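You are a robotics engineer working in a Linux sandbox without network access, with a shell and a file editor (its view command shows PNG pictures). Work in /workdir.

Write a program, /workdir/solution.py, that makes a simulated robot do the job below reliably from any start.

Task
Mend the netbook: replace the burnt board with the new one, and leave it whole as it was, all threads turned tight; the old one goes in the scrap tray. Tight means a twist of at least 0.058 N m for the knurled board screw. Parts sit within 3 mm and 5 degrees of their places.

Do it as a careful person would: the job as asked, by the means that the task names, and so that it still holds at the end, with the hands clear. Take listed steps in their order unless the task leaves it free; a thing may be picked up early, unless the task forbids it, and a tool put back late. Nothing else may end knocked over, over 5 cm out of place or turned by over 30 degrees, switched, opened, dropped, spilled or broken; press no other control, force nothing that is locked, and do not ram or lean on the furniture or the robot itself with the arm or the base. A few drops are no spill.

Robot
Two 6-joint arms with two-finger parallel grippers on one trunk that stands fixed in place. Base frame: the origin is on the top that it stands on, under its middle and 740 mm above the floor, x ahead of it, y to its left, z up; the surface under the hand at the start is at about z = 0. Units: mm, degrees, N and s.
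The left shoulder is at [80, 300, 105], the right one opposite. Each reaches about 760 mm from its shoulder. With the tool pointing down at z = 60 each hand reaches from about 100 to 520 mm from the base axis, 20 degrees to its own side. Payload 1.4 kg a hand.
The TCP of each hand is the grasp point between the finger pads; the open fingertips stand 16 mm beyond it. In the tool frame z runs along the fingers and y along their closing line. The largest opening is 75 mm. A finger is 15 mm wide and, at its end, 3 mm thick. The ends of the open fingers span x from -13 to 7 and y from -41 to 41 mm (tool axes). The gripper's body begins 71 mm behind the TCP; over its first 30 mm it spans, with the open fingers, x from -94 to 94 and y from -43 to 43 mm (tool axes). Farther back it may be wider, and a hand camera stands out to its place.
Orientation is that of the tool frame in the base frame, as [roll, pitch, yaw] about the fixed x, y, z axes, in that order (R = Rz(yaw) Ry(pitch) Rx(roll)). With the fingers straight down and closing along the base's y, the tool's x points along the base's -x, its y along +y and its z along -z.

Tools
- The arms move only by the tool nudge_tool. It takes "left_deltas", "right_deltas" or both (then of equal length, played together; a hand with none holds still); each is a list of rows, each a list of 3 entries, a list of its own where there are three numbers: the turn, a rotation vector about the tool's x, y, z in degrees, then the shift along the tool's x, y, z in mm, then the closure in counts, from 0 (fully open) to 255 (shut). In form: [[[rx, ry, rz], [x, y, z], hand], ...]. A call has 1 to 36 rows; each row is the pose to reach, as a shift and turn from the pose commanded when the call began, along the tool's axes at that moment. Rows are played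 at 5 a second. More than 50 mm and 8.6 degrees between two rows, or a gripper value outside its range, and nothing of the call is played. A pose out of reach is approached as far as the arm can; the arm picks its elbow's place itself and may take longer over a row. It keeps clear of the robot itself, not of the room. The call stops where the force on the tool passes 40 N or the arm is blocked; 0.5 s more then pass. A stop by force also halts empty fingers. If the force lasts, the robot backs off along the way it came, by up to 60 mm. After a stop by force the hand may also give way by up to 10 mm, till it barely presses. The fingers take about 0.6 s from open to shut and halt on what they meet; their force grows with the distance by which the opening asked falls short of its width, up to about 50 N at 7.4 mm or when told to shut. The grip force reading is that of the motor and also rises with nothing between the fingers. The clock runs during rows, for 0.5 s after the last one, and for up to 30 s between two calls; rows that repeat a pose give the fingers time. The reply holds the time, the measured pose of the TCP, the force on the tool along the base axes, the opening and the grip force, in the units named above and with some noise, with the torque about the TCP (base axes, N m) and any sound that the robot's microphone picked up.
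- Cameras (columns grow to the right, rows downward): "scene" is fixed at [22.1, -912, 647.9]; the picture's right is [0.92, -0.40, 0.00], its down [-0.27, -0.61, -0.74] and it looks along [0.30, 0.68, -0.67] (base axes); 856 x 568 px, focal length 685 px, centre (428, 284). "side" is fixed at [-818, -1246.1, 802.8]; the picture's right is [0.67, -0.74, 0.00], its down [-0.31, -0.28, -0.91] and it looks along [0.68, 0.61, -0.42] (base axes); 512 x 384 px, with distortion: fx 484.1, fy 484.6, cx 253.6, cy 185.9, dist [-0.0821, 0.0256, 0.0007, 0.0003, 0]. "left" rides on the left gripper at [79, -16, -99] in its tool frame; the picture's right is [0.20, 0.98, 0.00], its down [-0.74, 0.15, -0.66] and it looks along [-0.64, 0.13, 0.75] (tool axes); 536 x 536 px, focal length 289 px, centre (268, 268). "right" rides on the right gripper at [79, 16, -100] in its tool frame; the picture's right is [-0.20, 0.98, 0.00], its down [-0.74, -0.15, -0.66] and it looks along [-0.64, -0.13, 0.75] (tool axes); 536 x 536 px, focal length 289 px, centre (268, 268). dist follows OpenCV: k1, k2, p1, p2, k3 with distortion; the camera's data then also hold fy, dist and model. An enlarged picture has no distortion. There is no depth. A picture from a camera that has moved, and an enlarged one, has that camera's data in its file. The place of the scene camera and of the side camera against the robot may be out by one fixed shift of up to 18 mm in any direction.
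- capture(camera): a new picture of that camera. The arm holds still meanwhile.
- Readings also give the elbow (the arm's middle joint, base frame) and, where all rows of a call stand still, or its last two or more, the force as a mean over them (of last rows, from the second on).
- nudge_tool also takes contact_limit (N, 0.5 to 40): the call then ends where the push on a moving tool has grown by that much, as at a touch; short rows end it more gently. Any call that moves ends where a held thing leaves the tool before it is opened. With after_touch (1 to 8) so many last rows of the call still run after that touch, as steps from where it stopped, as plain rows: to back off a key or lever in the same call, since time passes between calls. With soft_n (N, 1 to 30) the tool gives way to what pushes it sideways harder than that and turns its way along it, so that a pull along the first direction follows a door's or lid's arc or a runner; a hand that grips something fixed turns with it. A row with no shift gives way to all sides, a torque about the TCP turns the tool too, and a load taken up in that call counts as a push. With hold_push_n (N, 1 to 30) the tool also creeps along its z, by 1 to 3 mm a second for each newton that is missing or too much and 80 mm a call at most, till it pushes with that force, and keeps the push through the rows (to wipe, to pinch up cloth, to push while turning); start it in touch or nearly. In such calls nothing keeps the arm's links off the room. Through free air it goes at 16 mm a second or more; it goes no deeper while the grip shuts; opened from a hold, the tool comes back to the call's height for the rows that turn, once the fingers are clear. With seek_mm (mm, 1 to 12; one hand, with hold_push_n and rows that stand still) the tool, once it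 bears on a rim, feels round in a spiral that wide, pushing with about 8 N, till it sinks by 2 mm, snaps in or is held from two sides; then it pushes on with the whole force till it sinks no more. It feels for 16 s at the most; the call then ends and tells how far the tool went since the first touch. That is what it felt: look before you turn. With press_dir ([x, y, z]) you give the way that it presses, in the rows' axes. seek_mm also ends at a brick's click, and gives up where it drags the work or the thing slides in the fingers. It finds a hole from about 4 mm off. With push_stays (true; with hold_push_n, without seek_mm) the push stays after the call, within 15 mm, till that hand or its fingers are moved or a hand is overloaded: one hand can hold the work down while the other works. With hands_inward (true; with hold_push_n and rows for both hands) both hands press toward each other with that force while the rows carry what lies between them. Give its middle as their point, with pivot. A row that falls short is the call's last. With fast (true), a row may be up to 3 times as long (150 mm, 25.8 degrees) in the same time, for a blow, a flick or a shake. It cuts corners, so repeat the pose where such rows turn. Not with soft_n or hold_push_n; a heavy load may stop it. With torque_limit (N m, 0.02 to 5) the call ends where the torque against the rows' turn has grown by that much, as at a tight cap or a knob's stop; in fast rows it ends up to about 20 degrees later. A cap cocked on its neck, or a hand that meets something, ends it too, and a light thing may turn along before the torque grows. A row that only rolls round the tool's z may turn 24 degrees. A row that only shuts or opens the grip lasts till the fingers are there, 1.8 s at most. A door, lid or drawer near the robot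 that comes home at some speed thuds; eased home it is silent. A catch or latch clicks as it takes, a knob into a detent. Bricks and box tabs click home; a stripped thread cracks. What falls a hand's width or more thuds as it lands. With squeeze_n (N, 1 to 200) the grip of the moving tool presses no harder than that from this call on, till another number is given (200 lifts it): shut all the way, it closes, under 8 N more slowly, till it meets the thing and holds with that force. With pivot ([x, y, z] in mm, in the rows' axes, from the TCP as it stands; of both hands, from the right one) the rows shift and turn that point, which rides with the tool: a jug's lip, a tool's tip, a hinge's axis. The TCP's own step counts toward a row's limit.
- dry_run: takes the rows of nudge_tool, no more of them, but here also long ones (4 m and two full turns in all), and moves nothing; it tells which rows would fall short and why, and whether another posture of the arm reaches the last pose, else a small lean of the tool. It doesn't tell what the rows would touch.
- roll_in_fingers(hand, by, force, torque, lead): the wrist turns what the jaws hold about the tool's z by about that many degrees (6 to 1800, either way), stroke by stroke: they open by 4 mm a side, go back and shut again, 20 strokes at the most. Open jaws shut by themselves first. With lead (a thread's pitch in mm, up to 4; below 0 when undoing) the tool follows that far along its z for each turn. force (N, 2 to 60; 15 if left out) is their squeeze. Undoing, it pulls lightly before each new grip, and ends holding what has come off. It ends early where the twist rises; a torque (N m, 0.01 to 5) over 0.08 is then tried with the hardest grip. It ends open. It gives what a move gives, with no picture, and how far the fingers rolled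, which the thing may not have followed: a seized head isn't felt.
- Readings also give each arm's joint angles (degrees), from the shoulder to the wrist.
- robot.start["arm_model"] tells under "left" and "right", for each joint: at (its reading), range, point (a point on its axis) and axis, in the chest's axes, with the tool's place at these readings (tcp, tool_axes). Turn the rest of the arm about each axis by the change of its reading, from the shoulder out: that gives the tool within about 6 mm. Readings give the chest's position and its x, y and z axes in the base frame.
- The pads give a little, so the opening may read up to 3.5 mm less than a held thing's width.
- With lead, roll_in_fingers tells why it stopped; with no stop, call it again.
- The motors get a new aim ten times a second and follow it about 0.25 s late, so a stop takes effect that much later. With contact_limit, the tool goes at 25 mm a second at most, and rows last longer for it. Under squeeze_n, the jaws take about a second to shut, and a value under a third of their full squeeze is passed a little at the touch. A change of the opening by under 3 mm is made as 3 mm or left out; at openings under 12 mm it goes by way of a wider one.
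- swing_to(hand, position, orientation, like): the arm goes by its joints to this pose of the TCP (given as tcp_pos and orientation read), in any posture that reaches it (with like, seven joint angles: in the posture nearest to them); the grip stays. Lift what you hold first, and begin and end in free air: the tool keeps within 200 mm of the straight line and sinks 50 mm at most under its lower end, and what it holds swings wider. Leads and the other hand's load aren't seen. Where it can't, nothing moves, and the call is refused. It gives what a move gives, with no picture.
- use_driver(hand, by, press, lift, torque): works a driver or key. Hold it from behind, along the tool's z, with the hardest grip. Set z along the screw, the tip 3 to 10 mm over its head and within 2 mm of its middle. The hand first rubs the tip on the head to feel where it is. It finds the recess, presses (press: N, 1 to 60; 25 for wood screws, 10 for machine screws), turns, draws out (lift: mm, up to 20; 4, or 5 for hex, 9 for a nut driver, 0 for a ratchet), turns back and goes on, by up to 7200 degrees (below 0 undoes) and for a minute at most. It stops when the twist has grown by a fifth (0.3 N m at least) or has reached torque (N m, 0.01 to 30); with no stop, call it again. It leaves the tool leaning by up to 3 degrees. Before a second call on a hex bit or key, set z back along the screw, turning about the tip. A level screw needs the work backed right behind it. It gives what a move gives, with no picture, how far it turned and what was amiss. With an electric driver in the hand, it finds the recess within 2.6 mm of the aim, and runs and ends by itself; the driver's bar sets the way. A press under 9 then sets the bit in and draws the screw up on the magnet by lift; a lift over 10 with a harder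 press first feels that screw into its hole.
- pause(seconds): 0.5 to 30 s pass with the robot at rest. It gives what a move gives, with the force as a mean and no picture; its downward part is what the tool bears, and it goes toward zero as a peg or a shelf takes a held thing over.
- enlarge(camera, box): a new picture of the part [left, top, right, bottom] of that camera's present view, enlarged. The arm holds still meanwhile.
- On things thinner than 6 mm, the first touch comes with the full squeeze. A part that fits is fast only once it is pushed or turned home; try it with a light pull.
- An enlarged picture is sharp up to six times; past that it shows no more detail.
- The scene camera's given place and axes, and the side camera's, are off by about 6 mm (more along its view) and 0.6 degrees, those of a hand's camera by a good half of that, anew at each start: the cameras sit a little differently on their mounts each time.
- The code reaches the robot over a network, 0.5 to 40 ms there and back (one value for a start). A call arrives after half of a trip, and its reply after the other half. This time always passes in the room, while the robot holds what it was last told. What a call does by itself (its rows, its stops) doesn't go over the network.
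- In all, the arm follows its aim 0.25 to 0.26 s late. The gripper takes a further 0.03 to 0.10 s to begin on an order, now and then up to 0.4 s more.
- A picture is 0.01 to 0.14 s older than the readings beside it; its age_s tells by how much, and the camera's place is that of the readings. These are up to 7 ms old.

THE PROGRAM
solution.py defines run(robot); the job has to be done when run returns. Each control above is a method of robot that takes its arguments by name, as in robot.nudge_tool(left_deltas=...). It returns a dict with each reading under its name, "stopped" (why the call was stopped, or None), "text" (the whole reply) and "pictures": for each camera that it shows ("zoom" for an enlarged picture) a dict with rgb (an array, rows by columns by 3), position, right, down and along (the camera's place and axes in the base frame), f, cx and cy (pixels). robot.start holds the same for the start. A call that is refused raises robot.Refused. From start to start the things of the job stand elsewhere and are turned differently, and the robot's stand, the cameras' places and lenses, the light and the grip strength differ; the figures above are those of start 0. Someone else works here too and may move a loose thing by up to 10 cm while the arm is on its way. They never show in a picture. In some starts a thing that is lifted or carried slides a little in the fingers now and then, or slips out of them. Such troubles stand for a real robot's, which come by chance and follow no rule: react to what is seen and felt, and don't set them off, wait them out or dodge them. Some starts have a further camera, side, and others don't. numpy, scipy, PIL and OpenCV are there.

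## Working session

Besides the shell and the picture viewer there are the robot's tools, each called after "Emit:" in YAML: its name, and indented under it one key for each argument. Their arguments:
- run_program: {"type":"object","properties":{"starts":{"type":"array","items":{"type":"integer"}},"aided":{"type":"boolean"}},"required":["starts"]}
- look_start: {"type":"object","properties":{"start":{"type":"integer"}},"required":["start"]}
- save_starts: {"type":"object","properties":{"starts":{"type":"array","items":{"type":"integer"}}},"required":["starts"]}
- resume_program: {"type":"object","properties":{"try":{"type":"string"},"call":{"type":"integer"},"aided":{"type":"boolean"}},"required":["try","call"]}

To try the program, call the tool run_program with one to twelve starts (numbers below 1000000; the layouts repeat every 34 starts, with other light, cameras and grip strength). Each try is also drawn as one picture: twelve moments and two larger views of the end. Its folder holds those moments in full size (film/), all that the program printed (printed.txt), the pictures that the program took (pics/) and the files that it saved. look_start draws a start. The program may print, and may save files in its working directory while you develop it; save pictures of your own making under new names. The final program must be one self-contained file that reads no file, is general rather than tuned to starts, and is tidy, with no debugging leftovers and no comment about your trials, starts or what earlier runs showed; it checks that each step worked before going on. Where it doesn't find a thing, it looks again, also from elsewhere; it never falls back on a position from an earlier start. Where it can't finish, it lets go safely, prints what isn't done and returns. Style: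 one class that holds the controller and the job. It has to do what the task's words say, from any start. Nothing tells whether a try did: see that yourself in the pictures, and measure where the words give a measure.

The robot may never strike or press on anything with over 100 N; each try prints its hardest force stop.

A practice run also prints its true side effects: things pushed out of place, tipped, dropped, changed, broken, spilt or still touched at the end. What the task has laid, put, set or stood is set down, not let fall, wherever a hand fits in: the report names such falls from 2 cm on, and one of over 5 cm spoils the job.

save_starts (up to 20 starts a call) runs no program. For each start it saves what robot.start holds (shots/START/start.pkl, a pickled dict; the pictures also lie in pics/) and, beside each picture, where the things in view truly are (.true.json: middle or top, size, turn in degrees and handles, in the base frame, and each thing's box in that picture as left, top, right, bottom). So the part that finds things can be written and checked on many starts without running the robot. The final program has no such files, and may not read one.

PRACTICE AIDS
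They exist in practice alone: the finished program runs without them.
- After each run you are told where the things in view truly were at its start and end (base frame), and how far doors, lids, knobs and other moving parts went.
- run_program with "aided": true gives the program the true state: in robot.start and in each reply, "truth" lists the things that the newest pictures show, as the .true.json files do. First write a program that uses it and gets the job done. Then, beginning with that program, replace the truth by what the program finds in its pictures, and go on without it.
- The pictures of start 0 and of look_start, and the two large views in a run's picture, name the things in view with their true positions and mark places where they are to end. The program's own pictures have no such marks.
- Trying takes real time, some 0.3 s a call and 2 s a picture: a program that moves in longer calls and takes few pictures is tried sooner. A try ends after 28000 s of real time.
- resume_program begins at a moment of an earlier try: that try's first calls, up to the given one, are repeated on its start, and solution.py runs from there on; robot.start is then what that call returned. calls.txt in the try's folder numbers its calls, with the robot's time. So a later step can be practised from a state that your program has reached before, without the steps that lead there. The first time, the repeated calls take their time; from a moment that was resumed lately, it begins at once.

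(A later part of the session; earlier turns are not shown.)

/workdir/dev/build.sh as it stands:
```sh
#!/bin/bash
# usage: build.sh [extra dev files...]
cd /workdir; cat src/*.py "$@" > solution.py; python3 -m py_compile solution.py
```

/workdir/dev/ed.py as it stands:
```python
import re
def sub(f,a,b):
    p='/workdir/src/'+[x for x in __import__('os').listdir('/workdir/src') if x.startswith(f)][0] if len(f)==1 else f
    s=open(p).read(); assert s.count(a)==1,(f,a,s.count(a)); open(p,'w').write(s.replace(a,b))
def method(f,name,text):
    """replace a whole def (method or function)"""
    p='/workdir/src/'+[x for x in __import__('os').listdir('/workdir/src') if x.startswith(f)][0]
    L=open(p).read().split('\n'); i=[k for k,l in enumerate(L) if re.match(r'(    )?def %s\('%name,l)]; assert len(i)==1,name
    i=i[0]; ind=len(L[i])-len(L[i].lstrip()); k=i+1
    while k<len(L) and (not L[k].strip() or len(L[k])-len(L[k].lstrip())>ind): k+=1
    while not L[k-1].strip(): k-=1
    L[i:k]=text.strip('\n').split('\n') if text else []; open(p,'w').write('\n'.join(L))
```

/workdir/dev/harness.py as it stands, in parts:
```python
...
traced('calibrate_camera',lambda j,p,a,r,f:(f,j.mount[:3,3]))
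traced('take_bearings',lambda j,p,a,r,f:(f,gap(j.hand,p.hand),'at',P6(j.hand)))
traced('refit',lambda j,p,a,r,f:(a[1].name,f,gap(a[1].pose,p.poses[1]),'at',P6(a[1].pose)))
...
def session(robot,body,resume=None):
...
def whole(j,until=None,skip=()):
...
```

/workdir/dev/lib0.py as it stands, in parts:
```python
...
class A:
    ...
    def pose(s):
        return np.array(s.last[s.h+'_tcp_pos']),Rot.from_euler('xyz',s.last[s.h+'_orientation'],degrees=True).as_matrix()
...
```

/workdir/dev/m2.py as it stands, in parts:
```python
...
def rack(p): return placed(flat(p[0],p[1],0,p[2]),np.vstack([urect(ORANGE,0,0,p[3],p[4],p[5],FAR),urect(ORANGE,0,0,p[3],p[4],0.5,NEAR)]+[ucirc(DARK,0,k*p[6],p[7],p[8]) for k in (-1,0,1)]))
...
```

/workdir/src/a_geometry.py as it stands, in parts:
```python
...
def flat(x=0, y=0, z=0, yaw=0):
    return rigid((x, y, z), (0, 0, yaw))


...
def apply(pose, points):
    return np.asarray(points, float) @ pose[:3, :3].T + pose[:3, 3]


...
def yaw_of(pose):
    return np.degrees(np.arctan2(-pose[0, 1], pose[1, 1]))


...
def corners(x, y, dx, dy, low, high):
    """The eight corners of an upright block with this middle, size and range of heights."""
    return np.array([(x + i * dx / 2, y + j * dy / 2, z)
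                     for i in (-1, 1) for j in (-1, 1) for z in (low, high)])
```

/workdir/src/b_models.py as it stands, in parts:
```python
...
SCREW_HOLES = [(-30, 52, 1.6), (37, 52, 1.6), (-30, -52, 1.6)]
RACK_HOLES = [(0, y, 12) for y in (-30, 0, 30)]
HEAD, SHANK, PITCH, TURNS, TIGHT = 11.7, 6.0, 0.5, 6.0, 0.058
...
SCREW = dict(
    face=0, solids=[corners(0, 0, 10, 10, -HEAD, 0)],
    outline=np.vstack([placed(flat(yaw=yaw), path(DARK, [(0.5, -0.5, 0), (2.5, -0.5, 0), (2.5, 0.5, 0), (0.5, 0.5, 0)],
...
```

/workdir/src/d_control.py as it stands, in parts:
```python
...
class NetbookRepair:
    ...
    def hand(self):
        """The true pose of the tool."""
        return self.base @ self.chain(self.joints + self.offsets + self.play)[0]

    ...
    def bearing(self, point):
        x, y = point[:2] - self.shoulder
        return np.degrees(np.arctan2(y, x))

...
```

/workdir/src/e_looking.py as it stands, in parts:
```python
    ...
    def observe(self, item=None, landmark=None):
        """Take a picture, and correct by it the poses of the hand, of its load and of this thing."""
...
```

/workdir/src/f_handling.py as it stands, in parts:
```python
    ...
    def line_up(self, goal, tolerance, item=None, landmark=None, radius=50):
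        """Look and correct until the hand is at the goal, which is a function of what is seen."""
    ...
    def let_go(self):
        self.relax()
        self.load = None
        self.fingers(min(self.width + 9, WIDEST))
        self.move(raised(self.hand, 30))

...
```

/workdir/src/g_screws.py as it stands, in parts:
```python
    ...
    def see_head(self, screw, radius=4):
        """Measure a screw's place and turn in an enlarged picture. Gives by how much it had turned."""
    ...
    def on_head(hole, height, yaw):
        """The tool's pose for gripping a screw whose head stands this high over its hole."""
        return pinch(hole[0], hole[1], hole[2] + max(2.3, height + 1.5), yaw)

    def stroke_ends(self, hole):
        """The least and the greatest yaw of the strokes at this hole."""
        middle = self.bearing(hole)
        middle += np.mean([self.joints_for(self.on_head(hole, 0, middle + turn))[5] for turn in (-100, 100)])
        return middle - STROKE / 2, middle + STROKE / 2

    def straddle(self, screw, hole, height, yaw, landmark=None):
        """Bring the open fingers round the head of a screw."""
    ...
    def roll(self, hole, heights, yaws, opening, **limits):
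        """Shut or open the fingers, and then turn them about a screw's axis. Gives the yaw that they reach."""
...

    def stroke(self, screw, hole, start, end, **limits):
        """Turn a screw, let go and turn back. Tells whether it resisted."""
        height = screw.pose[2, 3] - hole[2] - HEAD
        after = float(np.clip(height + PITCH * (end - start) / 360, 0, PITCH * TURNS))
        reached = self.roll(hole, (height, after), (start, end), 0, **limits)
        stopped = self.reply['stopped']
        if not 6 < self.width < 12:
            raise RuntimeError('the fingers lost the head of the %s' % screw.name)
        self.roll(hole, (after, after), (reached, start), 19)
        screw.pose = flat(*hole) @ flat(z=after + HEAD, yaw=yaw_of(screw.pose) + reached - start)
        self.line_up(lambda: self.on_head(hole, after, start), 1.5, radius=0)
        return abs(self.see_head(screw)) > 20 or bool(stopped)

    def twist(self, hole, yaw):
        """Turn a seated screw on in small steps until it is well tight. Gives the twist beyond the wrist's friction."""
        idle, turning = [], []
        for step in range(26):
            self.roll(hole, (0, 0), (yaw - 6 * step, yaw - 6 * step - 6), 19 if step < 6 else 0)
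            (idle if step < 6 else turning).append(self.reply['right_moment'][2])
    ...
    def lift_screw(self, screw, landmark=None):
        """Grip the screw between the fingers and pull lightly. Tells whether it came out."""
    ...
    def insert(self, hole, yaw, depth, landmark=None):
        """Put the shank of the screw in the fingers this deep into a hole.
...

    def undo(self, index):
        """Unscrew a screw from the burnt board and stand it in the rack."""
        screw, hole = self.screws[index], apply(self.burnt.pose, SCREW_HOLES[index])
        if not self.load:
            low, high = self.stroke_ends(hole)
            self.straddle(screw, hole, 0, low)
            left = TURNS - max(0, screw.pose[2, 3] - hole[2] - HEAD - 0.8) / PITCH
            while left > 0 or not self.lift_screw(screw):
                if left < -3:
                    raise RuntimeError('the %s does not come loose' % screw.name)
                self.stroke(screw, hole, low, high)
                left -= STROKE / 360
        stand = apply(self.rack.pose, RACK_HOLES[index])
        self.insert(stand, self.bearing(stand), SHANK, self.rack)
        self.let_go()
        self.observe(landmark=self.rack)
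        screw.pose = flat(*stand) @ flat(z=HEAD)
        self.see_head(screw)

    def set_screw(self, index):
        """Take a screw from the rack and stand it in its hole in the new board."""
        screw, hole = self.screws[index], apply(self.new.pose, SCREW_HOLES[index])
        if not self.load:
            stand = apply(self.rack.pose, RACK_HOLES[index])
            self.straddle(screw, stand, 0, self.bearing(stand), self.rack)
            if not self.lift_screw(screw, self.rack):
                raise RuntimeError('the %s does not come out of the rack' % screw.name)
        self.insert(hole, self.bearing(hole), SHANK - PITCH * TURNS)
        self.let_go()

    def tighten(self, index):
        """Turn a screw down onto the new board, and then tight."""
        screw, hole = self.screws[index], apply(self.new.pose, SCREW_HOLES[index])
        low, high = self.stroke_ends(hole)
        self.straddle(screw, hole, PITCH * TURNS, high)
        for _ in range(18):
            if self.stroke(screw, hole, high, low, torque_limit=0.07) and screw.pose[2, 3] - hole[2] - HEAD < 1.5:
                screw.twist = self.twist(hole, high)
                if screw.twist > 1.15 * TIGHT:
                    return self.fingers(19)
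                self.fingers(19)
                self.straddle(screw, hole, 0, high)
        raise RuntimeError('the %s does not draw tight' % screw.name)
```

Emit:
run_program:
  starts: [171,174,179,182,183,184,186,188,189,190,197,200]

```text
start 171: the program ran to its end; ended at 1154 s after 1012 calls; force stops 0; side effects: none; picture: runs/026_start171/film.png
truly, at the start (base frame, mm): new board middle [288.0, 55.0, 17.0], turned 157.0 degrees; knurled board screw middle [353.0, -167.0, 19.0], turned -90.0 degrees; knurled board screw middle [286.0, -167.0, 19.0], turned -90.0 degrees; knurled board screw middle [286.0, -272.0, 19.0], turned -90.0 degrees; netbook cooler middle [332.0, -303.0, 20.0], turned -90.0 degrees; netbook battery middle [239.0, -257.0, 18.0], turned -90.0 degrees; burnt board middle [316.0, -219.0, 21.0], turned -90.0 degrees; scrap top [238.0, -520.0, 4.0], turned -76.0 degrees; netbook leaflet middle [532.0, -240.0, 133.0], turned -89.0 degrees; wiring chart middle [553.0, 375.0, 133.0], turned -90.0 degrees; red power plug middle [242.0, 223.0, 6.0], turned 180.0 degrees; yellow network plug middle [277.0, 167.0, 7.0], turned 180.0 degrees; green data plug middle [207.0, 163.0, 5.0], turned 180.0 degrees; black power plug middle [172.0, 218.0, 6.0], turned 180.0 degrees; scrap tray middle [238.0, -520.0, 13.0], turned -76.0 degrees; foam pad middle [338.0, -21.0, 5.0], turned -116.0 degrees
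truly, at the end (base frame, mm): new board middle [316.0, -220.0, 21.0], turned -90.0 degrees; knurled board screw middle [353.0, -167.0, 19.0], turned 35.0 degrees; knurled board screw middle [286.0, -168.0, 19.0], turned 47.0 degrees; knurled board screw middle [286.0, -271.0, 19.0], turned 57.0 degrees; netbook cooler middle [332.0, -303.0, 20.0], turned -90.0 degrees; netbook battery middle [238.0, -257.0, 18.0], turned -90.0 degrees; burnt board middle [241.0, -519.0, 10.0], turned -75.0 degrees; scrap top [238.0, -520.0, 4.0], turned -76.0 degrees; wiring chart middle [553.0, 375.0, 133.0], turned -90.0 degrees; red power plug middle [242.0, 223.0, 6.0], turned 180.0 degrees; yellow network plug middle [277.0, 167.0, 7.0], turned 180.0 degrees; netbook leaflet middle [532.0, -240.0, 133.0], turned -89.0 degrees; foam pad middle [338.0, -21.0, 5.0], turned -116.0 degrees; green data plug middle [207.0, 163.0, 5.0], turned 180.0 degrees; black power plug middle [172.0, 218.0, 6.0], turned 180.0 degrees; scrap tray middle [238.0, -520.0, 13.0], turned -76.0 degrees
Trouble in taking the cooler off: the cooler slipped out of the fingers.
mended; twists [0.095, 0.115, 0.126]
real time 1397 cpu 65

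start 174: the program ran to its end; ended at 740 s after 706 calls; force stops 0; side effects: none; picture: runs/026_start174/film.png
truly, at the start (base frame, mm): new board middle [433.0, 35.0, 16.0], turned -104.0 degrees; knurled board screw middle [403.0, -167.0, 19.0], turned -90.0 degrees; knurled board screw middle [336.0, -167.0, 19.0], turned -90.0 degrees; knurled board screw middle [336.0, -272.0, 19.0], turned -90.0 degrees; netbook cooler middle [382.0, -303.0, 20.0], turned -90.0 degrees; netbook battery middle [289.0, -257.0, 18.0], turned -90.0 degrees; burnt board middle [366.0, -219.0, 21.0], turned -90.0 degrees; scrap top [321.0, -513.0, 4.0], turned -95.0 degrees; red power plug middle [292.0, 223.0, 6.0], turned 180.0 degrees; yellow network plug middle [327.0, 167.0, 7.0], turned 180.0 degrees; netbook leaflet middle [598.0, -269.0, 133.0], turned -88.0 degrees; wiring chart middle [603.0, 375.0, 133.0], turned -90.0 degrees; black power plug middle [222.0, 218.0, 6.0], turned 180.0 degrees; green data plug middle [257.0, 163.0, 5.0], turned 180.0 degrees; scrap tray middle [321.0, -513.0, 13.0], turned -95.0 degrees; blue data plug middle [187.0, 173.0, 5.0], turned 180.0 degrees
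truly, at the end (base frame, mm): new board middle [366.0, -219.0, 21.0], turned -90.0 degrees; knurled board screw middle [401.0, -146.0, 19.0], turned 169.0 degrees; knurled board screw middle [336.0, -167.0, 19.0], turned 46.0 degrees; knurled board screw middle [293.0, 24.0, 15.0], turned 160.0 degrees; netbook cooler middle [219.0, -19.0, 8.0], turned -87.0 degrees; netbook battery middle [2.0, -598.0, 8.0], turned 180.0 degrees; burnt board middle [321.0, -514.0, 10.0], turned -94.0 degrees; scrap top [321.0, -513.0, 4.0], turned -95.0 degrees; foam pad middle [408.0, -25.0, 5.0], turned -78.0 degrees; red power plug middle [292.0, 223.0, 6.0], turned 180.0 degrees; yellow network plug middle [327.0, 167.0, 7.0], turned 180.0 degrees; netbook leaflet middle [598.0, -269.0, 133.0], turned -88.0 degrees; wiring chart middle [603.0, 375.0, 133.0], turned -90.0 degrees; black power plug middle [222.0, 218.0, 6.0], turned 180.0 degrees; green data plug middle [257.0, 163.0, 5.0], turned 180.0 degrees; blue data plug middle [187.0, 173.0, 5.0], turned 180.0 degrees
Trouble in tightening screw 2: the screw 2 is not where it should be.
Trouble in tightening screw 2: the screw 2 is not where it should be.
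Trouble in tightening screw 2: the screw 2 is not where it should be.
Trouble in tightening screw 2: the screw 2 is not where it should be.
Trouble in tightening screw 2: the screw 2 is not where it should be.
Trouble in tightening screw 2: the screw 2 is not where it should be.
GAVE UP at tightening screw 2
real time 944 cpu 41

start 179: the program ran to its end; ended at 1072 s after 964 calls; force stops 0; side effects: none; picture: runs/026_start179/film.png
truly, at the start (base frame, mm): new board middle [471.0, -37.0, 16.0], turned 12.0 degrees; knurled board screw middle [403.0, -217.0, 19.0], turned -90.0 degrees; knurled board screw middle [336.0, -217.0, 19.0], turned -90.0 degrees; knurled board screw middle [336.0, -322.0, 19.0], turned -90.0 degrees; netbook cooler middle [382.0, -353.0, 20.0], turned -90.0 degrees; netbook battery middle [289.0, -307.0, 18.0], turned -90.0 degrees; burnt board middle [366.0, -269.0, 21.0], turned -90.0 degrees; scrap top [312.0, -563.0, 4.0], turned -98.0 degrees; wiring chart middle [603.0, 325.0, 133.0], turned -90.0 degrees; netbook leaflet middle [582.0, -388.0, 133.0], turned -89.0 degrees; red power plug middle [292.0, 173.0, 6.0], turned 180.0 degrees; yellow network plug middle [327.0, 117.0, 7.0], turned 180.0 degrees; black power plug middle [222.0, 168.0, 6.0], turned 180.0 degrees; foam pad middle [419.0, -75.0, 5.0], turned -108.0 degrees; green data plug middle [257.0, 113.0, 5.0], turned 180.0 degrees; blue data plug middle [187.0, 123.0, 5.0], turned 180.0 degrees
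truly, at the end (base frame, mm): new board middle [366.0, -269.0, 21.0], turned -90.0 degrees; knurled board screw middle [336.0, -218.0, 19.0], turned 49.0 degrees; knurled board screw middle [336.0, -321.0, 19.0], turned 42.0 degrees; netbook cooler middle [382.0, -353.0, 20.0], turned -90.0 degrees; netbook battery middle [288.0, -307.0, 18.0], turned -90.0 degrees; burnt board middle [311.0, -564.0, 10.0], turned -98.0 degrees; scrap top [312.0, -563.0, 4.0], turned -98.0 degrees; wiring chart middle [603.0, 325.0, 133.0], turned -90.0 degrees; yellow network plug middle [327.0, 117.0, 7.0], turned 180.0 degrees; netbook leaflet middle [582.0, -388.0, 133.0], turned -89.0 degrees; foam pad middle [419.0, -74.0, 5.0], turned -108.0 degrees; scrap tray middle [312.0, -563.0, 13.0], turned -98.0 degrees; blue data plug middle [187.0, 123.0, 5.0], turned 180.0 degrees
mended; twists [0.114, 0.108, 0.147]
real time 1292 cpu 55

start 182: the program ran to its end; ended at 1079 s after 946 calls; force stops 0; side effects: none; picture: runs/026_start182/film.png
truly, at the start (base frame, mm): new board middle [455.0, -1.0, 14.0], turned -45.0 degrees; knurled board screw middle [403.0, -217.0, 19.0], turned -90.0 degrees; knurled board screw middle [336.0, -217.0, 19.0], turned -90.0 degrees; knurled board screw middle [336.0, -322.0, 19.0], turned -90.0 degrees; netbook cooler middle [382.0, -353.0, 20.0], turned -90.0 degrees; netbook battery middle [289.0, -307.0, 18.0], turned -90.0 degrees; burnt board middle [366.0, -269.0, 21.0], turned -90.0 degrees; scrap top [352.0, -587.0, 4.0], turned -88.0 degrees; netbook leaflet middle [594.0, -326.0, 133.0], turned -91.0 degrees; wiring chart middle [603.0, 325.0, 133.0], turned -90.0 degrees; red power plug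 middle [292.0, 173.0, 6.0], turned 180.0 degrees; yellow network plug middle [327.0, 117.0, 7.0], turned 180.0 degrees; black power plug middle [222.0, 168.0, 6.0], turned 180.0 degrees; green data plug middle [257.0, 113.0, 5.0], turned 180.0 degrees; foam pad middle [383.0, -53.0, 5.0], turned -90.0 degrees; blue data plug middle [187.0, 123.0, 5.0], turned 180.0 degrees
truly, at the end (base frame, mm): new board middle [366.0, -270.0, 21.0], turned -90.0 degrees; knurled board screw middle [336.0, -217.0, 19.0], turned 27.0 degrees; knurled board screw middle [336.0, -321.0, 19.0], turned 45.0 degrees; netbook cooler middle [382.0, -353.0, 20.0], turned -90.0 degrees; netbook battery middle [288.0, -307.0, 18.0], turned -90.0 degrees; burnt board middle [352.0, -588.0, 10.0], turned -88.0 degrees; scrap top [352.0, -587.0, 4.0], turned -88.0 degrees; wiring chart middle [603.0, 325.0, 133.0], turned -90.0 degrees; black power plug middle [222.0, 168.0, 6.0], turned 180.0 degrees; netbook leaflet middle [594.0, -326.0, 133.0], turned -91.0 degrees; green data plug middle [257.0, 113.0, 5.0], turned 180.0 degrees; foam pad middle [383.0, -53.0, 5.0], turned -90.0 degrees; scrap tray middle [352.0, -587.0, 13.0], turned -88.0 degrees; blue data plug middle [187.0, 123.0, 5.0], turned 180.0 degrees
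mended; twists [0.106, 0.109, 0.103]
real time 1293 cpu 56

start 183: the program ran to its end; ended at 1147 s after 1033 calls; force stops 0; side effects: none; picture: runs/026_start183/film.png
truly, at the start (base frame, mm): new board middle [345.0, 50.0, 17.0], turned -16.0 degrees; knurled board screw middle [403.0, -167.0, 19.0], turned -90.0 degrees; knurled board screw middle [336.0, -167.0, 19.0], turned -90.0 degrees; knurled board screw middle [336.0, -272.0, 19.0], turned -90.0 degrees; netbook cooler middle [382.0, -303.0, 20.0], turned -90.0 degrees; netbook battery middle [289.0, -257.0, 18.0], turned -90.0 degrees; burnt board middle [366.0, -219.0, 21.0], turned -90.0 degrees; scrap top [352.0, -520.0, 4.0], turned -87.0 degrees; yellow network plug middle [327.0, 167.0, 7.0], turned 180.0 degrees; netbook leaflet middle [588.0, -276.0, 133.0], turned -88.0 degrees; wiring chart middle [603.0, 375.0, 133.0], turned -90.0 degrees; green data plug middle [257.0, 163.0, 5.0], turned 180.0 degrees; scrap tray middle [352.0, -520.0, 13.0], turned -87.0 degrees; blue data plug middle [187.0, 173.0, 5.0], turned 180.0 degrees; foam pad middle [387.0, -5.0, 5.0], turned -90.0 degrees
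truly, at the end (base frame, mm): new board middle [366.0, -219.0, 21.0], turned -90.0 degrees; knurled board screw middle [403.0, -168.0, 19.0], turned 38.0 degrees; knurled board screw middle [336.0, -167.0, 19.0], turned 63.0 degrees; knurled board screw middle [336.0, -272.0, 19.0], turned 53.0 degrees; netbook cooler middle [382.0, -303.0, 20.0], turned -90.0 degrees; netbook battery middle [288.0, -257.0, 18.0], turned -90.0 degrees; burnt board middle [352.0, -520.0, 10.0], turned -86.0 degrees; scrap top [352.0, -520.0, 4.0], turned -87.0 degrees; yellow network plug middle [327.0, 167.0, 7.0], turned 180.0 degrees; wiring chart middle [603.0, 375.0, 133.0], turned -90.0 degrees; green data plug middle [257.0, 163.0, 5.0], turned 180.0 degrees; netbook leaflet middle [588.0, -276.0, 133.0], turned -88.0 degrees; blue data plug middle [187.0, 173.0, 5.0], turned 180.0 degrees; foam pad middle [387.0, -6.0, 5.0], turned -90.0 degrees; scrap tray middle [352.0, -520.0, 13.0], turned -87.0 degrees
mended; twists [0.095, 0.094, 0.118]
real time 1371 cpu 62

start 184: the program ran to its end; ended at 1071 s after 941 calls; force stops 0; side effects: none; picture: runs/026_start184/film.png
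truly, at the start (base frame, mm): new board middle [410.0, 9.0, 16.0], turned 3.0 degrees; knurled board screw middle [403.0, -167.0, 19.0], turned -90.0 degrees; knurled board screw middle [336.0, -167.0, 19.0], turned -90.0 degrees; knurled board screw middle [336.0, -272.0, 19.0], turned -90.0 degrees; netbook cooler middle [382.0, -303.0, 20.0], turned -90.0 degrees; netbook battery middle [289.0, -257.0, 18.0], turned -90.0 degrees; burnt board middle [366.0, -219.0, 21.0], turned -90.0 degrees; scrap top [383.0, -533.0, 4.0], turned -76.0 degrees; red power plug middle [292.0, 223.0, 6.0], turned 180.0 degrees; netbook leaflet middle [601.0, -290.0, 133.0], turned -90.0 degrees; wiring chart middle [603.0, 375.0, 133.0], turned -90.0 degrees; black power plug middle [222.0, 218.0, 6.0], turned 180.0 degrees; green data plug middle [257.0, 163.0, 5.0], turned 180.0 degrees; scrap tray middle [383.0, -533.0, 13.0], turned -76.0 degrees; blue data plug middle [187.0, 173.0, 5.0], turned 180.0 degrees; foam pad middle [420.0, -39.0, 5.0], turned -90.0 degrees
truly, at the end (base frame, mm): new board middle [365.0, -219.0, 21.0], turned -90.0 degrees; knurled board screw middle [403.0, -167.0, 19.0], turned 43.0 degrees; knurled board screw middle [336.0, -167.0, 19.0], turned 44.0 degrees; knurled board screw middle [336.0, -271.0, 19.0], turned 46.0 degrees; netbook cooler middle [382.0, -303.0, 20.0], turned -90.0 degrees; netbook battery middle [288.0, -258.0, 18.0], turned -90.0 degrees; burnt board middle [385.0, -532.0, 10.0], turned -76.0 degrees; scrap top [383.0, -533.0, 4.0], turned -76.0 degrees; red power plug middle [292.0, 223.0, 6.0], turned 180.0 degrees; wiring chart middle [603.0, 375.0, 133.0], turned -90.0 degrees; black power plug middle [222.0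, 218.0, 6.0], turned 180.0 degrees; green data plug middle [257.0, 163.0, 5.0], turned 180.0 degrees; foam pad middle [420.0, -39.0, 5.0], turned -90.0 degrees; netbook leaflet middle [601.0, -290.0, 133.0], turned -90.0 degrees; blue data plug middle [187.0, 173.0, 5.0], turned 180.0 degrees; scrap tray middle [383.0, -533.0, 13.0], turned -76.0 degrees
Trouble in taking the cooler off: the cooler slipped out of the fingers.
mended; twists [0.124, 0.103, 0.141]
real time 1346 cpu 54

start 186: the program ran to its end; ended at 1087 s after 899 calls; force stops 0; side effects: none; picture: runs/026_start186/film.png
truly, at the start (base frame, mm): new board middle [322.0, 43.0, 18.0], turned 66.0 degrees; knurled board screw middle [403.0, -167.0, 19.0], turned -90.0 degrees; knurled board screw middle [336.0, -167.0, 19.0], turned -90.0 degrees; knurled board screw middle [336.0, -272.0, 19.0], turned -90.0 degrees; netbook cooler middle [382.0, -303.0, 20.0], turned -90.0 degrees; netbook battery middle [289.0, -257.0, 18.0], turned -90.0 degrees; burnt board middle [366.0, -219.0, 21.0], turned -90.0 degrees; scrap top [396.0, -514.0, 4.0], turned -87.0 degrees; red power plug middle [292.0, 223.0, 6.0], turned 180.0 degrees; yellow network plug middle [327.0, 167.0, 7.0], turned 180.0 degrees; netbook leaflet middle [597.0, -250.0, 133.0], turned -87.0 degrees; wiring chart middle [603.0, 375.0, 133.0], turned -90.0 degrees; black power plug middle [222.0, 218.0, 6.0], turned 180.0 degrees; green data plug middle [257.0, 163.0, 5.0], turned 180.0 degrees; scrap tray middle [396.0, -514.0, 13.0], turned -87.0 degrees; blue data plug middle [187.0, 173.0, 5.0], turned 180.0 degrees
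truly, at the end (base frame, mm): new board middle [366.0, -219.0, 21.0], turned -90.0 degrees; knurled board screw middle [403.0, -168.0, 19.0], turned 43.0 degrees; knurled board screw middle [336.0, -168.0, 19.0], turned 48.0 degrees; knurled board screw middle [336.0, -272.0, 19.0], turned 56.0 degrees; netbook cooler middle [382.0, -303.0, 20.0], turned -90.0 degrees; netbook battery middle [289.0, -258.0, 18.0], turned -90.0 degrees; burnt board middle [396.0, -514.0, 10.0], turned -86.0 degrees; scrap top [396.0, -514.0, 4.0], turned -87.0 degrees; red power plug middle [292.0, 223.0, 6.0], turned 180.0 degrees; yellow network plug middle [327.0, 167.0, 7.0], turned 180.0 degrees; wiring chart middle [603.0, 375.0, 133.0], turned -90.0 degrees; black power plug middle [222.0, 218.0, 6.0], turned 180.0 degrees; green data plug middle [257.0, 163.0, 5.0], turned 180.0 degrees; netbook leaflet middle [597.0, -250.0, 133.0], turned -87.0 degrees; blue data plug middle [187.0, 173.0, 5.0], turned 180.0 degrees; foam pad middle [387.0, -6.0, 5.0], turned -90.0 degrees
mended; twists [0.133, 0.108, 0.124]
real time 1344 cpu 56

start 188: the program ran to its end; ended at 1130 s after 952 calls; force stops 0; side effects: none; picture: runs/026_start188/film.png
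truly, at the start (base frame, mm): new board middle [310.0, 38.0, 18.0], turned 35.0 degrees; knurled board screw middle [403.0, -167.0, 19.0], turned -90.0 degrees; knurled board screw middle [336.0, -167.0, 19.0], turned -90.0 degrees; knurled board screw middle [336.0, -272.0, 19.0], turned -90.0 degrees; netbook cooler middle [382.0, -303.0, 20.0], turned -90.0 degrees; netbook battery middle [289.0, -257.0, 18.0], turned -90.0 degrees; burnt board middle [366.0, -219.0, 21.0], turned -90.0 degrees; scrap top [375.0, -516.0, 4.0], turned -95.0 degrees; red power plug middle [292.0, 223.0, 6.0], turned 180.0 degrees; yellow network plug middle [327.0, 167.0, 7.0], turned 180.0 degrees; netbook leaflet middle [587.0, -305.0, 133.0], turned -89.0 degrees; wiring chart middle [603.0, 375.0, 133.0], turned -90.0 degrees; green data plug middle [257.0, 163.0, 5.0], turned 180.0 degrees; scrap tray middle [375.0, -516.0, 13.0], turned -95.0 degrees; foam pad middle [390.0, -8.0, 5.0], turned -91.0 degrees
truly, at the end (base frame, mm): new board middle [366.0, -219.0, 21.0], turned -90.0 degrees; knurled board screw middle [403.0, -167.0, 19.0], turned 37.0 degrees; knurled board screw middle [336.0, -168.0, 19.0], turned 53.0 degrees; knurled board screw middle [336.0, -272.0, 19.0], turned 53.0 degrees; netbook cooler middle [382.0, -303.0, 20.0], turned -90.0 degrees; netbook battery middle [288.0, -257.0, 18.0], turned -90.0 degrees; burnt board middle [374.0, -517.0, 10.0], turned 85.0 degrees; scrap top [375.0, -516.0, 4.0], turned -95.0 degrees; red power plug middle [292.0, 223.0, 6.0], turned 180.0 degrees; yellow network plug middle [327.0, 167.0, 7.0], turned 180.0 degrees; wiring chart middle [603.0, 375.0, 133.0], turned -90.0 degrees; green data plug middle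 [257.0, 163.0, 5.0], turned 180.0 degrees; netbook leaflet middle [587.0, -305.0, 133.0], turned -89.0 degrees; foam pad middle [390.0, -8.0, 5.0], turned -91.0 degrees; scrap tray middle [375.0, -516.0, 13.0], turned -95.0 degrees
mended; twists [0.114, 0.097, 0.123]
real time 1398 cpu 57

start 189: the program ran to its end; ended at 1071 s after 920 calls; force stops 0; side effects: none; picture: runs/026_start189/film.png
truly, at the start (base frame, mm): new board middle [304.0, 10.0, 18.0], turned 20.0 degrees; knurled board screw middle [353.0, -167.0, 19.0], turned -90.0 degrees; knurled board screw middle [286.0, -167.0, 19.0], turned -90.0 degrees; knurled board screw middle [286.0, -272.0, 19.0], turned -90.0 degrees; netbook cooler middle [332.0, -303.0, 20.0], turned -90.0 degrees; netbook battery middle [239.0, -257.0, 18.0], turned -90.0 degrees; burnt board middle [316.0, -219.0, 21.0], turned -90.0 degrees; scrap top [220.0, -520.0, 4.0], turned -85.0 degrees; netbook leaflet middle [542.0, -285.0, 133.0], turned -90.0 degrees; wiring chart middle [553.0, 375.0, 133.0], turned -90.0 degrees; black power plug middle [172.0, 218.0, 6.0], turned 180.0 degrees; scrap tray middle [220.0, -520.0, 13.0], turned -85.0 degrees; foam pad middle [334.0, -18.0, 5.0], turned -85.0 degrees; blue data plug middle [137.0, 173.0, 5.0], turned 180.0 degrees
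truly, at the end (base frame, mm): new board middle [316.0, -219.0, 21.0], turned -90.0 degrees; knurled board screw middle [353.0, -168.0, 19.0], turned 46.0 degrees; knurled board screw middle [286.0, -168.0, 19.0], turned 53.0 degrees; knurled board screw middle [286.0, -272.0, 19.0], turned 59.0 degrees; netbook cooler middle [332.0, -303.0, 20.0], turned -90.0 degrees; netbook battery middle [238.0, -258.0, 18.0], turned -90.0 degrees; burnt board middle [220.0, -521.0, 10.0], turned -85.0 degrees; scrap top [220.0, -519.0, 4.0], turned -85.0 degrees; wiring chart middle [553.0, 375.0, 133.0], turned -90.0 degrees; yellow network plug middle [277.0, 167.0, 7.0], turned 180.0 degrees; netbook leaflet middle [542.0, -285.0, 133.0], turned -90.0 degrees; foam pad middle [334.0, -18.0, 5.0], turned -85.0 degrees; scrap tray middle [220.0, -519.0, 13.0], turned -85.0 degrees; blue data plug middle [137.0, 173.0, 5.0], turned 180.0 degrees
mended; twists [0.141, 0.097, 0.124]
real time 1316 cpu 58

start 190: the program ran to its end; ended at 1123 s after 986 calls; force stops 0; side effects: none; picture: runs/026_start190/film.png
truly, at the start (base frame, mm): new board middle [348.0, 27.0, 18.0], turned 149.0 degrees; knurled board screw middle [403.0, -167.0, 19.0], turned -90.0 degrees; knurled board screw middle [336.0, -167.0, 19.0], turned -90.0 degrees; knurled board screw middle [336.0, -272.0, 19.0], turned -90.0 degrees; netbook cooler middle [382.0, -303.0, 20.0], turned -90.0 degrees; netbook battery middle [289.0, -257.0, 18.0], turned -90.0 degrees; burnt board middle [366.0, -219.0, 21.0], turned -90.0 degrees; scrap top [366.0, -546.0, 4.0], turned -87.0 degrees; red power plug middle [292.0, 223.0, 6.0], turned 180.0 degrees; yellow network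 plug middle [327.0, 167.0, 7.0], turned 180.0 degrees; netbook leaflet middle [594.0, -229.0, 133.0], turned -92.0 degrees; wiring chart middle [603.0, 375.0, 133.0], turned -90.0 degrees; black power plug middle [222.0, 218.0, 6.0], turned 180.0 degrees; green data plug middle [257.0, 163.0, 5.0], turned 180.0 degrees; blue data plug middle [187.0, 173.0, 5.0], turned 180.0 degrees; scrap tray middle [366.0, -546.0, 13.0], turned -87.0 degrees
truly, at the end (base frame, mm): new board middle [366.0, -219.0, 21.0], turned -90.0 degrees; knurled board screw middle [403.0, -168.0, 19.0], turned 44.0 degrees; knurled board screw middle [336.0, -168.0, 19.0], turned 45.0 degrees; knurled board screw middle [336.0, -272.0, 19.0], turned 49.0 degrees; netbook cooler middle [382.0, -303.0, 20.0], turned -90.0 degrees; netbook battery middle [288.0, -258.0, 18.0], turned -90.0 degrees; burnt board middle [366.0, -547.0, 10.0], turned -87.0 degrees; scrap top [366.0, -546.0, 4.0], turned -87.0 degrees; red power plug middle [292.0, 223.0, 6.0], turned 180.0 degrees; yellow network plug middle [327.0, 167.0, 7.0], turned 180.0 degrees; wiring chart middle [603.0, 375.0, 133.0], turned -90.0 degrees; black power plug middle [222.0, 218.0, 6.0], turned 180.0 degrees; green data plug middle [257.0, 163.0, 5.0], turned 180.0 degrees; netbook leaflet middle [594.0, -229.0, 133.0], turned -92.0 degrees; foam pad middle [384.0, -14.0, 5.0], turned -89.0 degrees; blue data plug middle [187.0, 173.0, 5.0], turned 180.0 degrees
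Trouble in taking the battery out: the battery slipped out of the fingers.
Trouble in taking the battery out: the battery slipped out of the fingers.
Trouble in fitting the new board: the new board slipped out of the fingers.
mended; twists [0.098, 0.101, 0.102]
real time 1401 cpu 62

start 197: the program ran to its end; ended at 1101 s after 948 calls; force stops 0; side effects: none; picture: runs/026_start197/film.png
truly, at the start (base frame, mm): new board middle [488.0, -28.0, 15.0], turned 15.0 degrees; knurled board screw middle [403.0, -217.0, 19.0], turned -90.0 degrees; knurled board screw middle [336.0, -217.0, 19.0], turned -90.0 degrees; knurled board screw middle [336.0, -322.0, 19.0], turned -90.0 degrees; netbook cooler middle [382.0, -353.0, 20.0], turned -90.0 degrees; netbook battery middle [289.0, -307.0, 18.0], turned -90.0 degrees; burnt board middle [366.0, -269.0, 21.0], turned -90.0 degrees; scrap top [408.0, -558.0, 4.0], turned -86.0 degrees; wiring chart middle [603.0, 325.0, 133.0], turned -90.0 degrees; red power plug middle [292.0, 173.0, 6.0], turned 180.0 degrees; netbook leaflet middle [606.0, -364.0, 133.0], turned -89.0 degrees; yellow network plug middle [327.0, 117.0, 7.0], turned 180.0 degrees; black power plug middle [222.0, 168.0, 6.0], turned 180.0 degrees; green data plug middle [257.0, 113.0, 5.0], turned 180.0 degrees; foam pad middle [407.0, -60.0, 5.0], turned -108.0 degrees; scrap tray middle [408.0, -558.0, 13.0], turned -86.0 degrees
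truly, at the end (base frame, mm): new board middle [366.0, -269.0, 21.0], turned -90.0 degrees; knurled board screw middle [336.0, -217.0, 19.0], turned 48.0 degrees; knurled board screw middle [336.0, -322.0, 19.0], turned 45.0 degrees; netbook cooler middle [382.0, -353.0, 20.0], turned -90.0 degrees; netbook battery middle [288.0, -308.0, 18.0], turned -90.0 degrees; burnt board middle [410.0, -559.0, 10.0], turned -85.0 degrees; scrap top [408.0, -558.0, 4.0], turned -86.0 degrees; wiring chart middle [603.0, 325.0, 133.0], turned -90.0 degrees; red power plug middle [292.0, 173.0, 6.0], turned 180.0 degrees; black power plug middle [222.0, 168.0, 6.0], turned 180.0 degrees; green data plug middle [257.0, 113.0, 5.0], turned 180.0 degrees; netbook leaflet middle [606.0, -364.0, 133.0], turned -89.0 degrees; foam pad middle [407.0, -60.0, 5.0], turned -108.0 degrees; scrap tray middle [408.0, -558.0, 13.0], turned -86.0 degrees; blue data plug middle [187.0, 123.0, 5.0], turned 180.0 degrees
Trouble in taking the battery out: the battery slipped out of the fingers.
mended; twists [0.104, 0.1, 0.1]
real time 1333 cpu 57

start 200: the program ran to its end; ended at 1087 s after 941 calls; force stops 0; side effects: none; picture: runs/026_start200/film.png
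truly, at the start (base frame, mm): new board middle [335.0, 31.0, 18.0], turned -144.0 degrees; knurled board screw middle [403.0, -167.0, 19.0], turned -90.0 degrees; knurled board screw middle [336.0, -167.0, 19.0], turned -90.0 degrees; knurled board screw middle [336.0, -272.0, 19.0], turned -90.0 degrees; netbook cooler middle [382.0, -303.0, 20.0], turned -90.0 degrees; netbook battery middle [289.0, -257.0, 18.0], turned -90.0 degrees; burnt board middle [366.0, -219.0, 21.0], turned -90.0 degrees; scrap top [374.0, -542.0, 4.0], turned -95.0 degrees; red power plug middle [292.0, 223.0, 6.0], turned 180.0 degrees; yellow network plug middle [327.0, 167.0, 7.0], turned 180.0 degrees; netbook leaflet middle [578.0, -211.0, 133.0], turned -91.0 degrees; wiring chart middle [603.0, 375.0, 133.0], turned -90.0 degrees; black power plug middle [222.0, 218.0, 6.0], turned 180.0 degrees; green data plug middle [257.0, 163.0, 5.0], turned 180.0 degrees; scrap tray middle [374.0, -542.0, 13.0], turned -95.0 degrees; foam pad middle [387.0, 5.0, 5.0], turned -84.0 degrees
truly, at the end (base frame, mm): new board middle [366.0, -220.0, 21.0], turned -90.0 degrees; knurled board screw middle [403.0, -167.0, 19.0], turned 49.0 degrees; knurled board screw middle [336.0, -168.0, 19.0], turned 58.0 degrees; knurled board screw middle [336.0, -272.0, 19.0], turned 55.0 degrees; netbook cooler middle [382.0, -303.0, 20.0], turned -90.0 degrees; netbook battery middle [288.0, -258.0, 18.0], turned -90.0 degrees; burnt board middle [374.0, -542.0, 10.0], turned -94.0 degrees; scrap top [374.0, -542.0, 4.0], turned -95.0 degrees; red power plug middle [292.0, 223.0, 6.0], turned 180.0 degrees; yellow network plug middle [327.0, 167.0, 7.0], turned 180.0 degrees; wiring chart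 middle [603.0, 375.0, 133.0], turned -90.0 degrees; black power plug middle [222.0, 218.0, 6.0], turned 180.0 degrees; green data plug middle [257.0, 163.0, 5.0], turned 180.0 degrees; netbook leaflet middle [578.0, -211.0, 133.0], turned -91.0 degrees; foam pad middle [387.0, 5.0, 5.0], turned -84.0 degrees; scrap tray middle [374.0, -542.0, 13.0], turned -95.0 degrees
mended; twists [0.125, 0.108, 0.114]
real time 1365 cpu 58
```

```bash
cd /workdir; python3 dev/margins.py 026; grep -A62 "==== setting screw 2" runs/026_start174/trace.txt | sed -e 's/  */ /g; s/\[ /[/g; s/take_bearings/tb/; s/ lag \[[^]]*\]//' | cut -c1-160 | tail -45
```

```text
171 u1:-6.1 u2:-5.9 u3:-6.0 s1:-3.1 s2:-3.0 s3:-0.0,-3.0 | lu [5, 6, 7] | park [(287, -102, 24), (328, 69, 22), (287, -78, 23), (287, -78, 23)] F 18@957
174 u1:-6.0 u2:-0.8,-6.8 u3:-6.0 s1:-3.2 s2:-2.8 | lu [4, 5, 5] | park [(300, -104, 23), (287, 62, 24)] F 12@49
179 u1:-6.0 u2:-5.8 u3:-6.0 s1:0.1,-3.0 s2:-2.8 s3:-3.0 | lu [6, 6, 7] | park [(315, -71, 24), (302, -110, 23)] F 18@954
182 u1:0.1,-5.9 u2:-5.6 u3:-5.9 s1:-2.8 s2:-3.2 s3:-3.1 | lu [5, 6, 7] | park [(340, -102, 25), (285, -59, 22), (301, -81, 22)] F 15@50
183 u1:-6.1 u2:-5.8 u3:-6.0 s1:-3.1 s2:-2.9 s3:-3.0 | lu [5, 5, 8] | park [(313, -57, 23), (287, 66, 24), (286, -105, 23)] F 14@975
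184 u1:0.0,-5.9 u2:-5.8 u3:-6.0 s1:-3.3 s2:-3.0 s3:-3.0 | lu [4, 6, 6] | park [(288, -101, 24), (345, -57, 22), (345, -57, 22)] F 19@888
186 u1:-5.9 u2:-5.9 u3:-6.0 s1:-3.0 s2:-3.2 s3:-3.0 | lu [5, 5, 6] | park [(286, -90, 24), (301, 66, 22), (343, -57, 24)] F 16@889
188 u1:-6.0 u2:-5.6 u3:-6.0 s1:-2.8 s2:-3.0 s3:-3.0 | lu [5, 5, 6] | park [(286, -87, 21), (342, 63, 27), (314, -65, 23), (232, 68, 18)] F 19@858
189 u1:-6.1 u2:-6.0 u3:-6.1 s1:-2.9 s2:-2.9 s3:-3.0 | lu [4, 4, 5] | park [(286, -99, 19), (287, 69, 25), (370, -42, 10)] F 19@865
190 u1:-6.0 u2:-6.7 u3:-6.0 s1:-3.1 s2:-2.9 s3:-2.9 | lu [6, 8, 8] | park [(314, -57, 25), (286, -99, 22), (329, 63, 22), (329, 63, 22), (273, -107, 18)] F 16@932
197 u1:-6.0 u2:-5.8 u3:-5.8 s1:-3.2 s2:-3.0 s3:-3.0 | lu [7, 7, 8] | park [(370, -54, 22), (315, -72, 23), (315, -72, 23), (287, -104, 24)] F 18@938
200 u1:-6.1 u2:-5.6 u3:-6.0 s1:-3.1 s2:-3.0 s3:-3.0 | lu [5, 6, 6] | park [(299, -75, 22), (301, 66, 23), (286, -50, 19)] F 17@878
623 travel [70.49 105.08 54.63 0.11 22.64] miss [0.2 0.28 -1.74] F [0.7, 1.0, 1.9]
624 tb 386/0.86 [-0.08 0.26 0.32 -0.3 0.15 0.07] at [70.21 105.05 56.69 0.4 23.06]
625 see_head 56/1.00 56/1.00 [-0.01 0. -0.01 0. -0. -0.02] at [69.91 104.5 49.3 0.51 -78.71] grip [0.49 -0.34 7.4 ]
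627 tb 363/0.83 [0.27 -0.12 0.05 -0.01 0.05 -0.01] at [71.4 105.5 50.45 0.41 23.05]
629 tb 341/0.82 [-0.05 0.09 -0.7 -0.04 0.22 0.02] at [69.23 105. 42.86 0.33 22.87]
631 tb 341/0.81 [0.19 0.25 0.19 0.08 -0.11 0.05] at [72.22 104.38 46.72 0.24 22.72]
633 tb 353/0.83 [0.5 -1.41 -0.33 -0.03 -0.03 -0.22] at [71.16 103.89 46.53 0.16 22.7 ]
633 line_up calls 7 [-0.66 1.19 0.1 -0.07 0.05 -0.06]
639 press (3, 11.0) calls 6 [-1.81 -1.13 -7.34] F [6.3, 2.8, 4.9] over 2.1 False
640 tb 327/0.82 [-0.31 0.4 0.56 -0.1 0.11 0.07] at [69.03 103.17 39.76 0.21 22.67]
641 see_head 56/1.00 56/1.00 [-0. 0.01 -0. -0. -0. -0.1 ] at [68.69 102.68 32.36 0.17 -79.19] grip [0.48 -0.33 7.4 ]
644 tb 348/0.84 [-0.14 1.06 0.23 0.15 -0.08 0.13] at [75.99 103.24 44.37 0.24 23.09]
646 tb 339/0.82 [-0.12 -0.08 -0.61 -0.03 -0.05 0.03] at [71.84 100.58 40.63 0.25 22.92]
648 tb 349/0.85 [0.52 0.09 0.81 0.06 0. 0.21] at [75.16 101.89 43.64 0.35 22.94]
650 tb 346/0.84 [-0.22 -0.22 -0.12 -0.01 0.05 -0.2 ] at [75.06 102.16 43.82 0.17 22.54]
652 tb 344/0.83 [0.62 -0.38 0.68 0.17 0.08 -0.21] at [73.9 101.61 42.68 0.3 22.53]
652 line_up calls 9 [0.12 -0.15 -0.12 0.05 -0.24 0.11]
657 press (3, 9.8) calls 5 [0.33 -0.7 -5.3 ] F [0.5, -0.1, 4.8] over 3.5 False
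658 tb 329/0.83 [-0.66 -0.15 -0.52 -0.15 -0.04 0.1 ] at [73.57 100.77 36.87 0.11 22.53]
659 see_head 56/1.00 56/1.00 [0.12 0.05 0.09 0. -0. -1.18] at [73.38 100.31 29.56 0.22 -80.51] grip [0.35 -0.33 7.3 ]
662 ## checkpoint after setting screw 2 t 704.1
662 ==== tightening screw 2
663 travel [71.28 101.2 56.63 0. 136.62] miss [-0.57 -0.12 -0.87] F [-3.5, -2.6, -2.0]
665 tb 432/0.71 [-0.5 -0.63 0.75 -0.03 -0.42 -0.22] at [72.26 101.08 58.81 0.59 136.95]
667 tb 433/0.72 [0.14 0.48 0.41 -0.06 -0.07 0.06] at [70.69 101.33 53.62 0.22 136.97]
667 line_up calls 3 [0.59 -0.13 -0.99 0.22 -0.02 -0.35]
668 see_head 56/1.00 56/1.00 [0.12 -0.02 -1. -0. -0. 9.84] at [71.9 100.7 31.23 0. 9.84] grip 
670 tb 385/0.72 [-0.43 1.23 -0.01 -0.12 0.05 0.4 ] at [72.06 102.22 38.03 0.41 137.19]
672 tb 366/0.74 [0.36 -0.26 -0.14 -0.13 -0.05 -0.06] at [71.71 101.39 33.75 0.05 136.9 ]
672 line_up calls 3 [-0.43 -0.2 1.89 0.04 -0.02 -0.27]
673 see_head 56/1.00 56/1.00 [0.04 0.05 0.29 -0. -0. 0.18] at [71.94 100.75 31.52 0. 10.02] grip 
674 roll [73.3 99.47 36.69 0.32 -87.37] 8.0 52.9 F [6.8, 3.3, -1.2] Mz 0.03 t 719.8
675 roll [71.96 101.98 36.01 0.25 136.8 ] 18.9 0.1 F [2.4, 1.7, 0.3] Mz -0.1 t 722.8
676 tb 382/0.71 [-0.48 -0.43 -0. -0.02 0.1 -0.26] at [71.48 101.55 36.01 0.34 136.54]
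676 line_up calls 1 [-0.2 -0.36 -0.4 0.22 -0.25 0.09]
677 see_head FAILED the screw 2 is not where it should be ['24/0.43', '17/0.30']
677 tighten FAILED the screw 2 is not where it should be ['366/0.74', '56/1.00', '56/1.00', '382/0.71', '24/0.43', '17/0.30']
677 PRINT Trouble in tightening screw 2: the screw 2 is not where it should be.
678 travel [71.28 101.2 56.63 0. 136.08] miss [-1.27 -1.14 -2.32] F [1.1, 0.4, 0.3]
680 tb 441/0.72 [-0.47 -0.11 0.66 -0.03 -0.27 -0.09] at [71.77 101.73 59.11 0.31 136.85]
682 tb 420/0.71 [0.04 0.51 0.41 0.08 -0.07 0.06] at [72.03 101.53 53.12 0.36 136.11]
682 line_up calls 3 [-0.74 -0.33 -0.49 -0.13 0.34 -0.03]
683 see_head FAILED the screw 2 is not where it should be ['15/0.27', '5/0.09']
683 tighten FAILED the screw 2 is not where it should be ['441/0.72', '420/0.71', '15/0.27', '5/0.09']
683 PRINT Trouble in tightening screw 2: the screw 2 is not where it should be.
```

```bash
cd /workdir; grep -h "lift_screw" runs/02[2356]_*/trace.txt | awk '{print $2,$3}' | sort | uniq -c; cat > /tmp/e.py <<'E'
exec(open('/workdir/dev/ed.py').read())
method('g','stroke','''
    def stroke(self, screw, hole, start, end, **limits):
        """Grip a screw and turn it. Gives the yaw that the fingers reach."""
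        height = screw.pose[2, 3] - hole[2] - HEAD
        after = float(np.clip(height + PITCH * (end - start) / 360, 0, PITCH * TURNS))
        reached = self.roll(hole, (height, after), (start, end), 0, **limits)
        if not 6 < self.width < 12:
            raise RuntimeError('the fingers lost the head of the %s' % screw.name)
        screw.pose = flat(*hole) @ flat(z=after + HEAD, yaw=yaw_of(screw.pose) + reached - start)
        return reached

    def turn_back(self, screw, hole, reached, start):
        """Let go of a screw and turn the fingers back. Tells whether it had followed them in the stroke."""
        height = screw.pose[2, 3] - hole[2] - HEAD
        self.roll(hole, (height, height), (reached, start), 19)
        self.line_up(lambda: self.on_head(hole, height, start), 1.5, radius=0)
        return abs(self.see_head(screw)) < 20
''')
method('g','undo','''
    def undo(self, index):
        """Unscrew a screw from the burnt board and stand it in the rack."""
        screw, hole = self.screws[index], apply(self.burnt.pose, SCREW_HOLES[index])
        low, high = self.stroke_ends(hole)
        if not self.load:
            self.straddle(screw, hole, PITCH * min(screw.undone, TURNS), low)
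        while not self.load:
            reached = self.stroke(screw, hole, low, high)
            screw.undone += (reached - low) / 360
            if screw.undone < TURNS - 0.5 or not self.lift_screw(screw):
                self.turn_back(screw, hole, reached, low)
                if screw.undone > 2 * TURNS:
                    raise RuntimeError('the %s does not come loose' % screw.name)
        stand = apply(self.rack.pose, RACK_HOLES[index])
        self.insert(stand, self.bearing(stand), SHANK, self.rack)
        self.let_go()
        self.observe(landmark=self.rack)
        screw.pose = flat(*stand) @ flat(z=HEAD)
        self.see_head(screw)
''')
method('g','set_screw','''
    def set_screw(self, index):
        """Take a screw from the rack, put it into its hole in the new board and start its thread."""
        screw, hole = self.screws[index], apply(self.new.pose, SCREW_HOLES[index])
        if not self.load:
            stand = apply(self.rack.pose, RACK_HOLES[index])
            self.straddle(screw, stand, 0, self.bearing(stand), self.rack)
            if not self.lift_screw(screw, self.rack):
                raise RuntimeError('the %s does not come out of the rack' % screw.name)
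        yaw = self.bearing(hole)
        self.insert(hole, yaw, SHANK - PITCH * TURNS)
        pressed = self.hand[2, 3] - self.on_head(hole, 0, yaw)[2, 3] - 1.5
        self.roll(hole, (pressed, pressed), (yaw, self.stroke_ends(hole)[0]), 0)
        if self.lift_screw(screw):
            raise RuntimeError('the thread of the %s did not take' % screw.name)
''')
sub('g',"""            if self.stroke(screw, hole, high, low, torque_limit=0.07) and screw.pose[2, 3] - hole[2] - HEAD < 1.5:
""","""            reached = self.stroke(screw, hole, high, low, torque_limit=0.07)
            stopped = self.reply['stopped']
            followed = self.turn_back(screw, hole, reached, high)
            if (stopped or not followed) and screw.pose[2, 3] - hole[2] - HEAD < 1.5:
""")
sub('b',"    face=0, solids=[corners(0, 0, 10, 10, -HEAD, 0)],","    face=0, undone=0.0, solids=[corners(0, 0, 10, 10, -HEAD, 0)],")
E
python3 /tmp/e.py; grep "checkpoint" runs/026_start174/trace.txt
cat > dev/x2.py <<'E'
def run(robot): session(robot,lambda j:whole(j,'tightening screw 3'),('026_start174',RESUME))
E
n=$(grep "checkpoint after undoing screw 2" runs/026_start174/trace.txt | cut -d' ' -f1); sed -i "s/RESUME/$n/" dev/x2.py; dev/build.sh dev/harness.py dev/x2.py
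```

```text
    219 lift_screw True
14 ## checkpoint after finding the netbook t 22.8
30 ## checkpoint after looking round t 48.0
34 ## checkpoint after clearing the screw rack t 58.6
53 ## checkpoint after taking the battery out t 80.8
73 ## checkpoint after taking the cooler off t 105.6
177 ## checkpoint after undoing screw 1 t 217.9
289 ## checkpoint after undoing screw 2 t 333.9
402 ## checkpoint after undoing screw 3 t 453.1
431 ## checkpoint after scrapping the burnt board t 482.6
468 ## checkpoint after fitting the new board t 517.5
523 ## checkpoint after setting screw 1 t 551.0
595 ## checkpoint after tightening screw 1 t 666.5
662 ## checkpoint after setting screw 2 t 704.1
705 ## checkpoint gave up t 738.4
706 ## checkpoint end t 740.1
```

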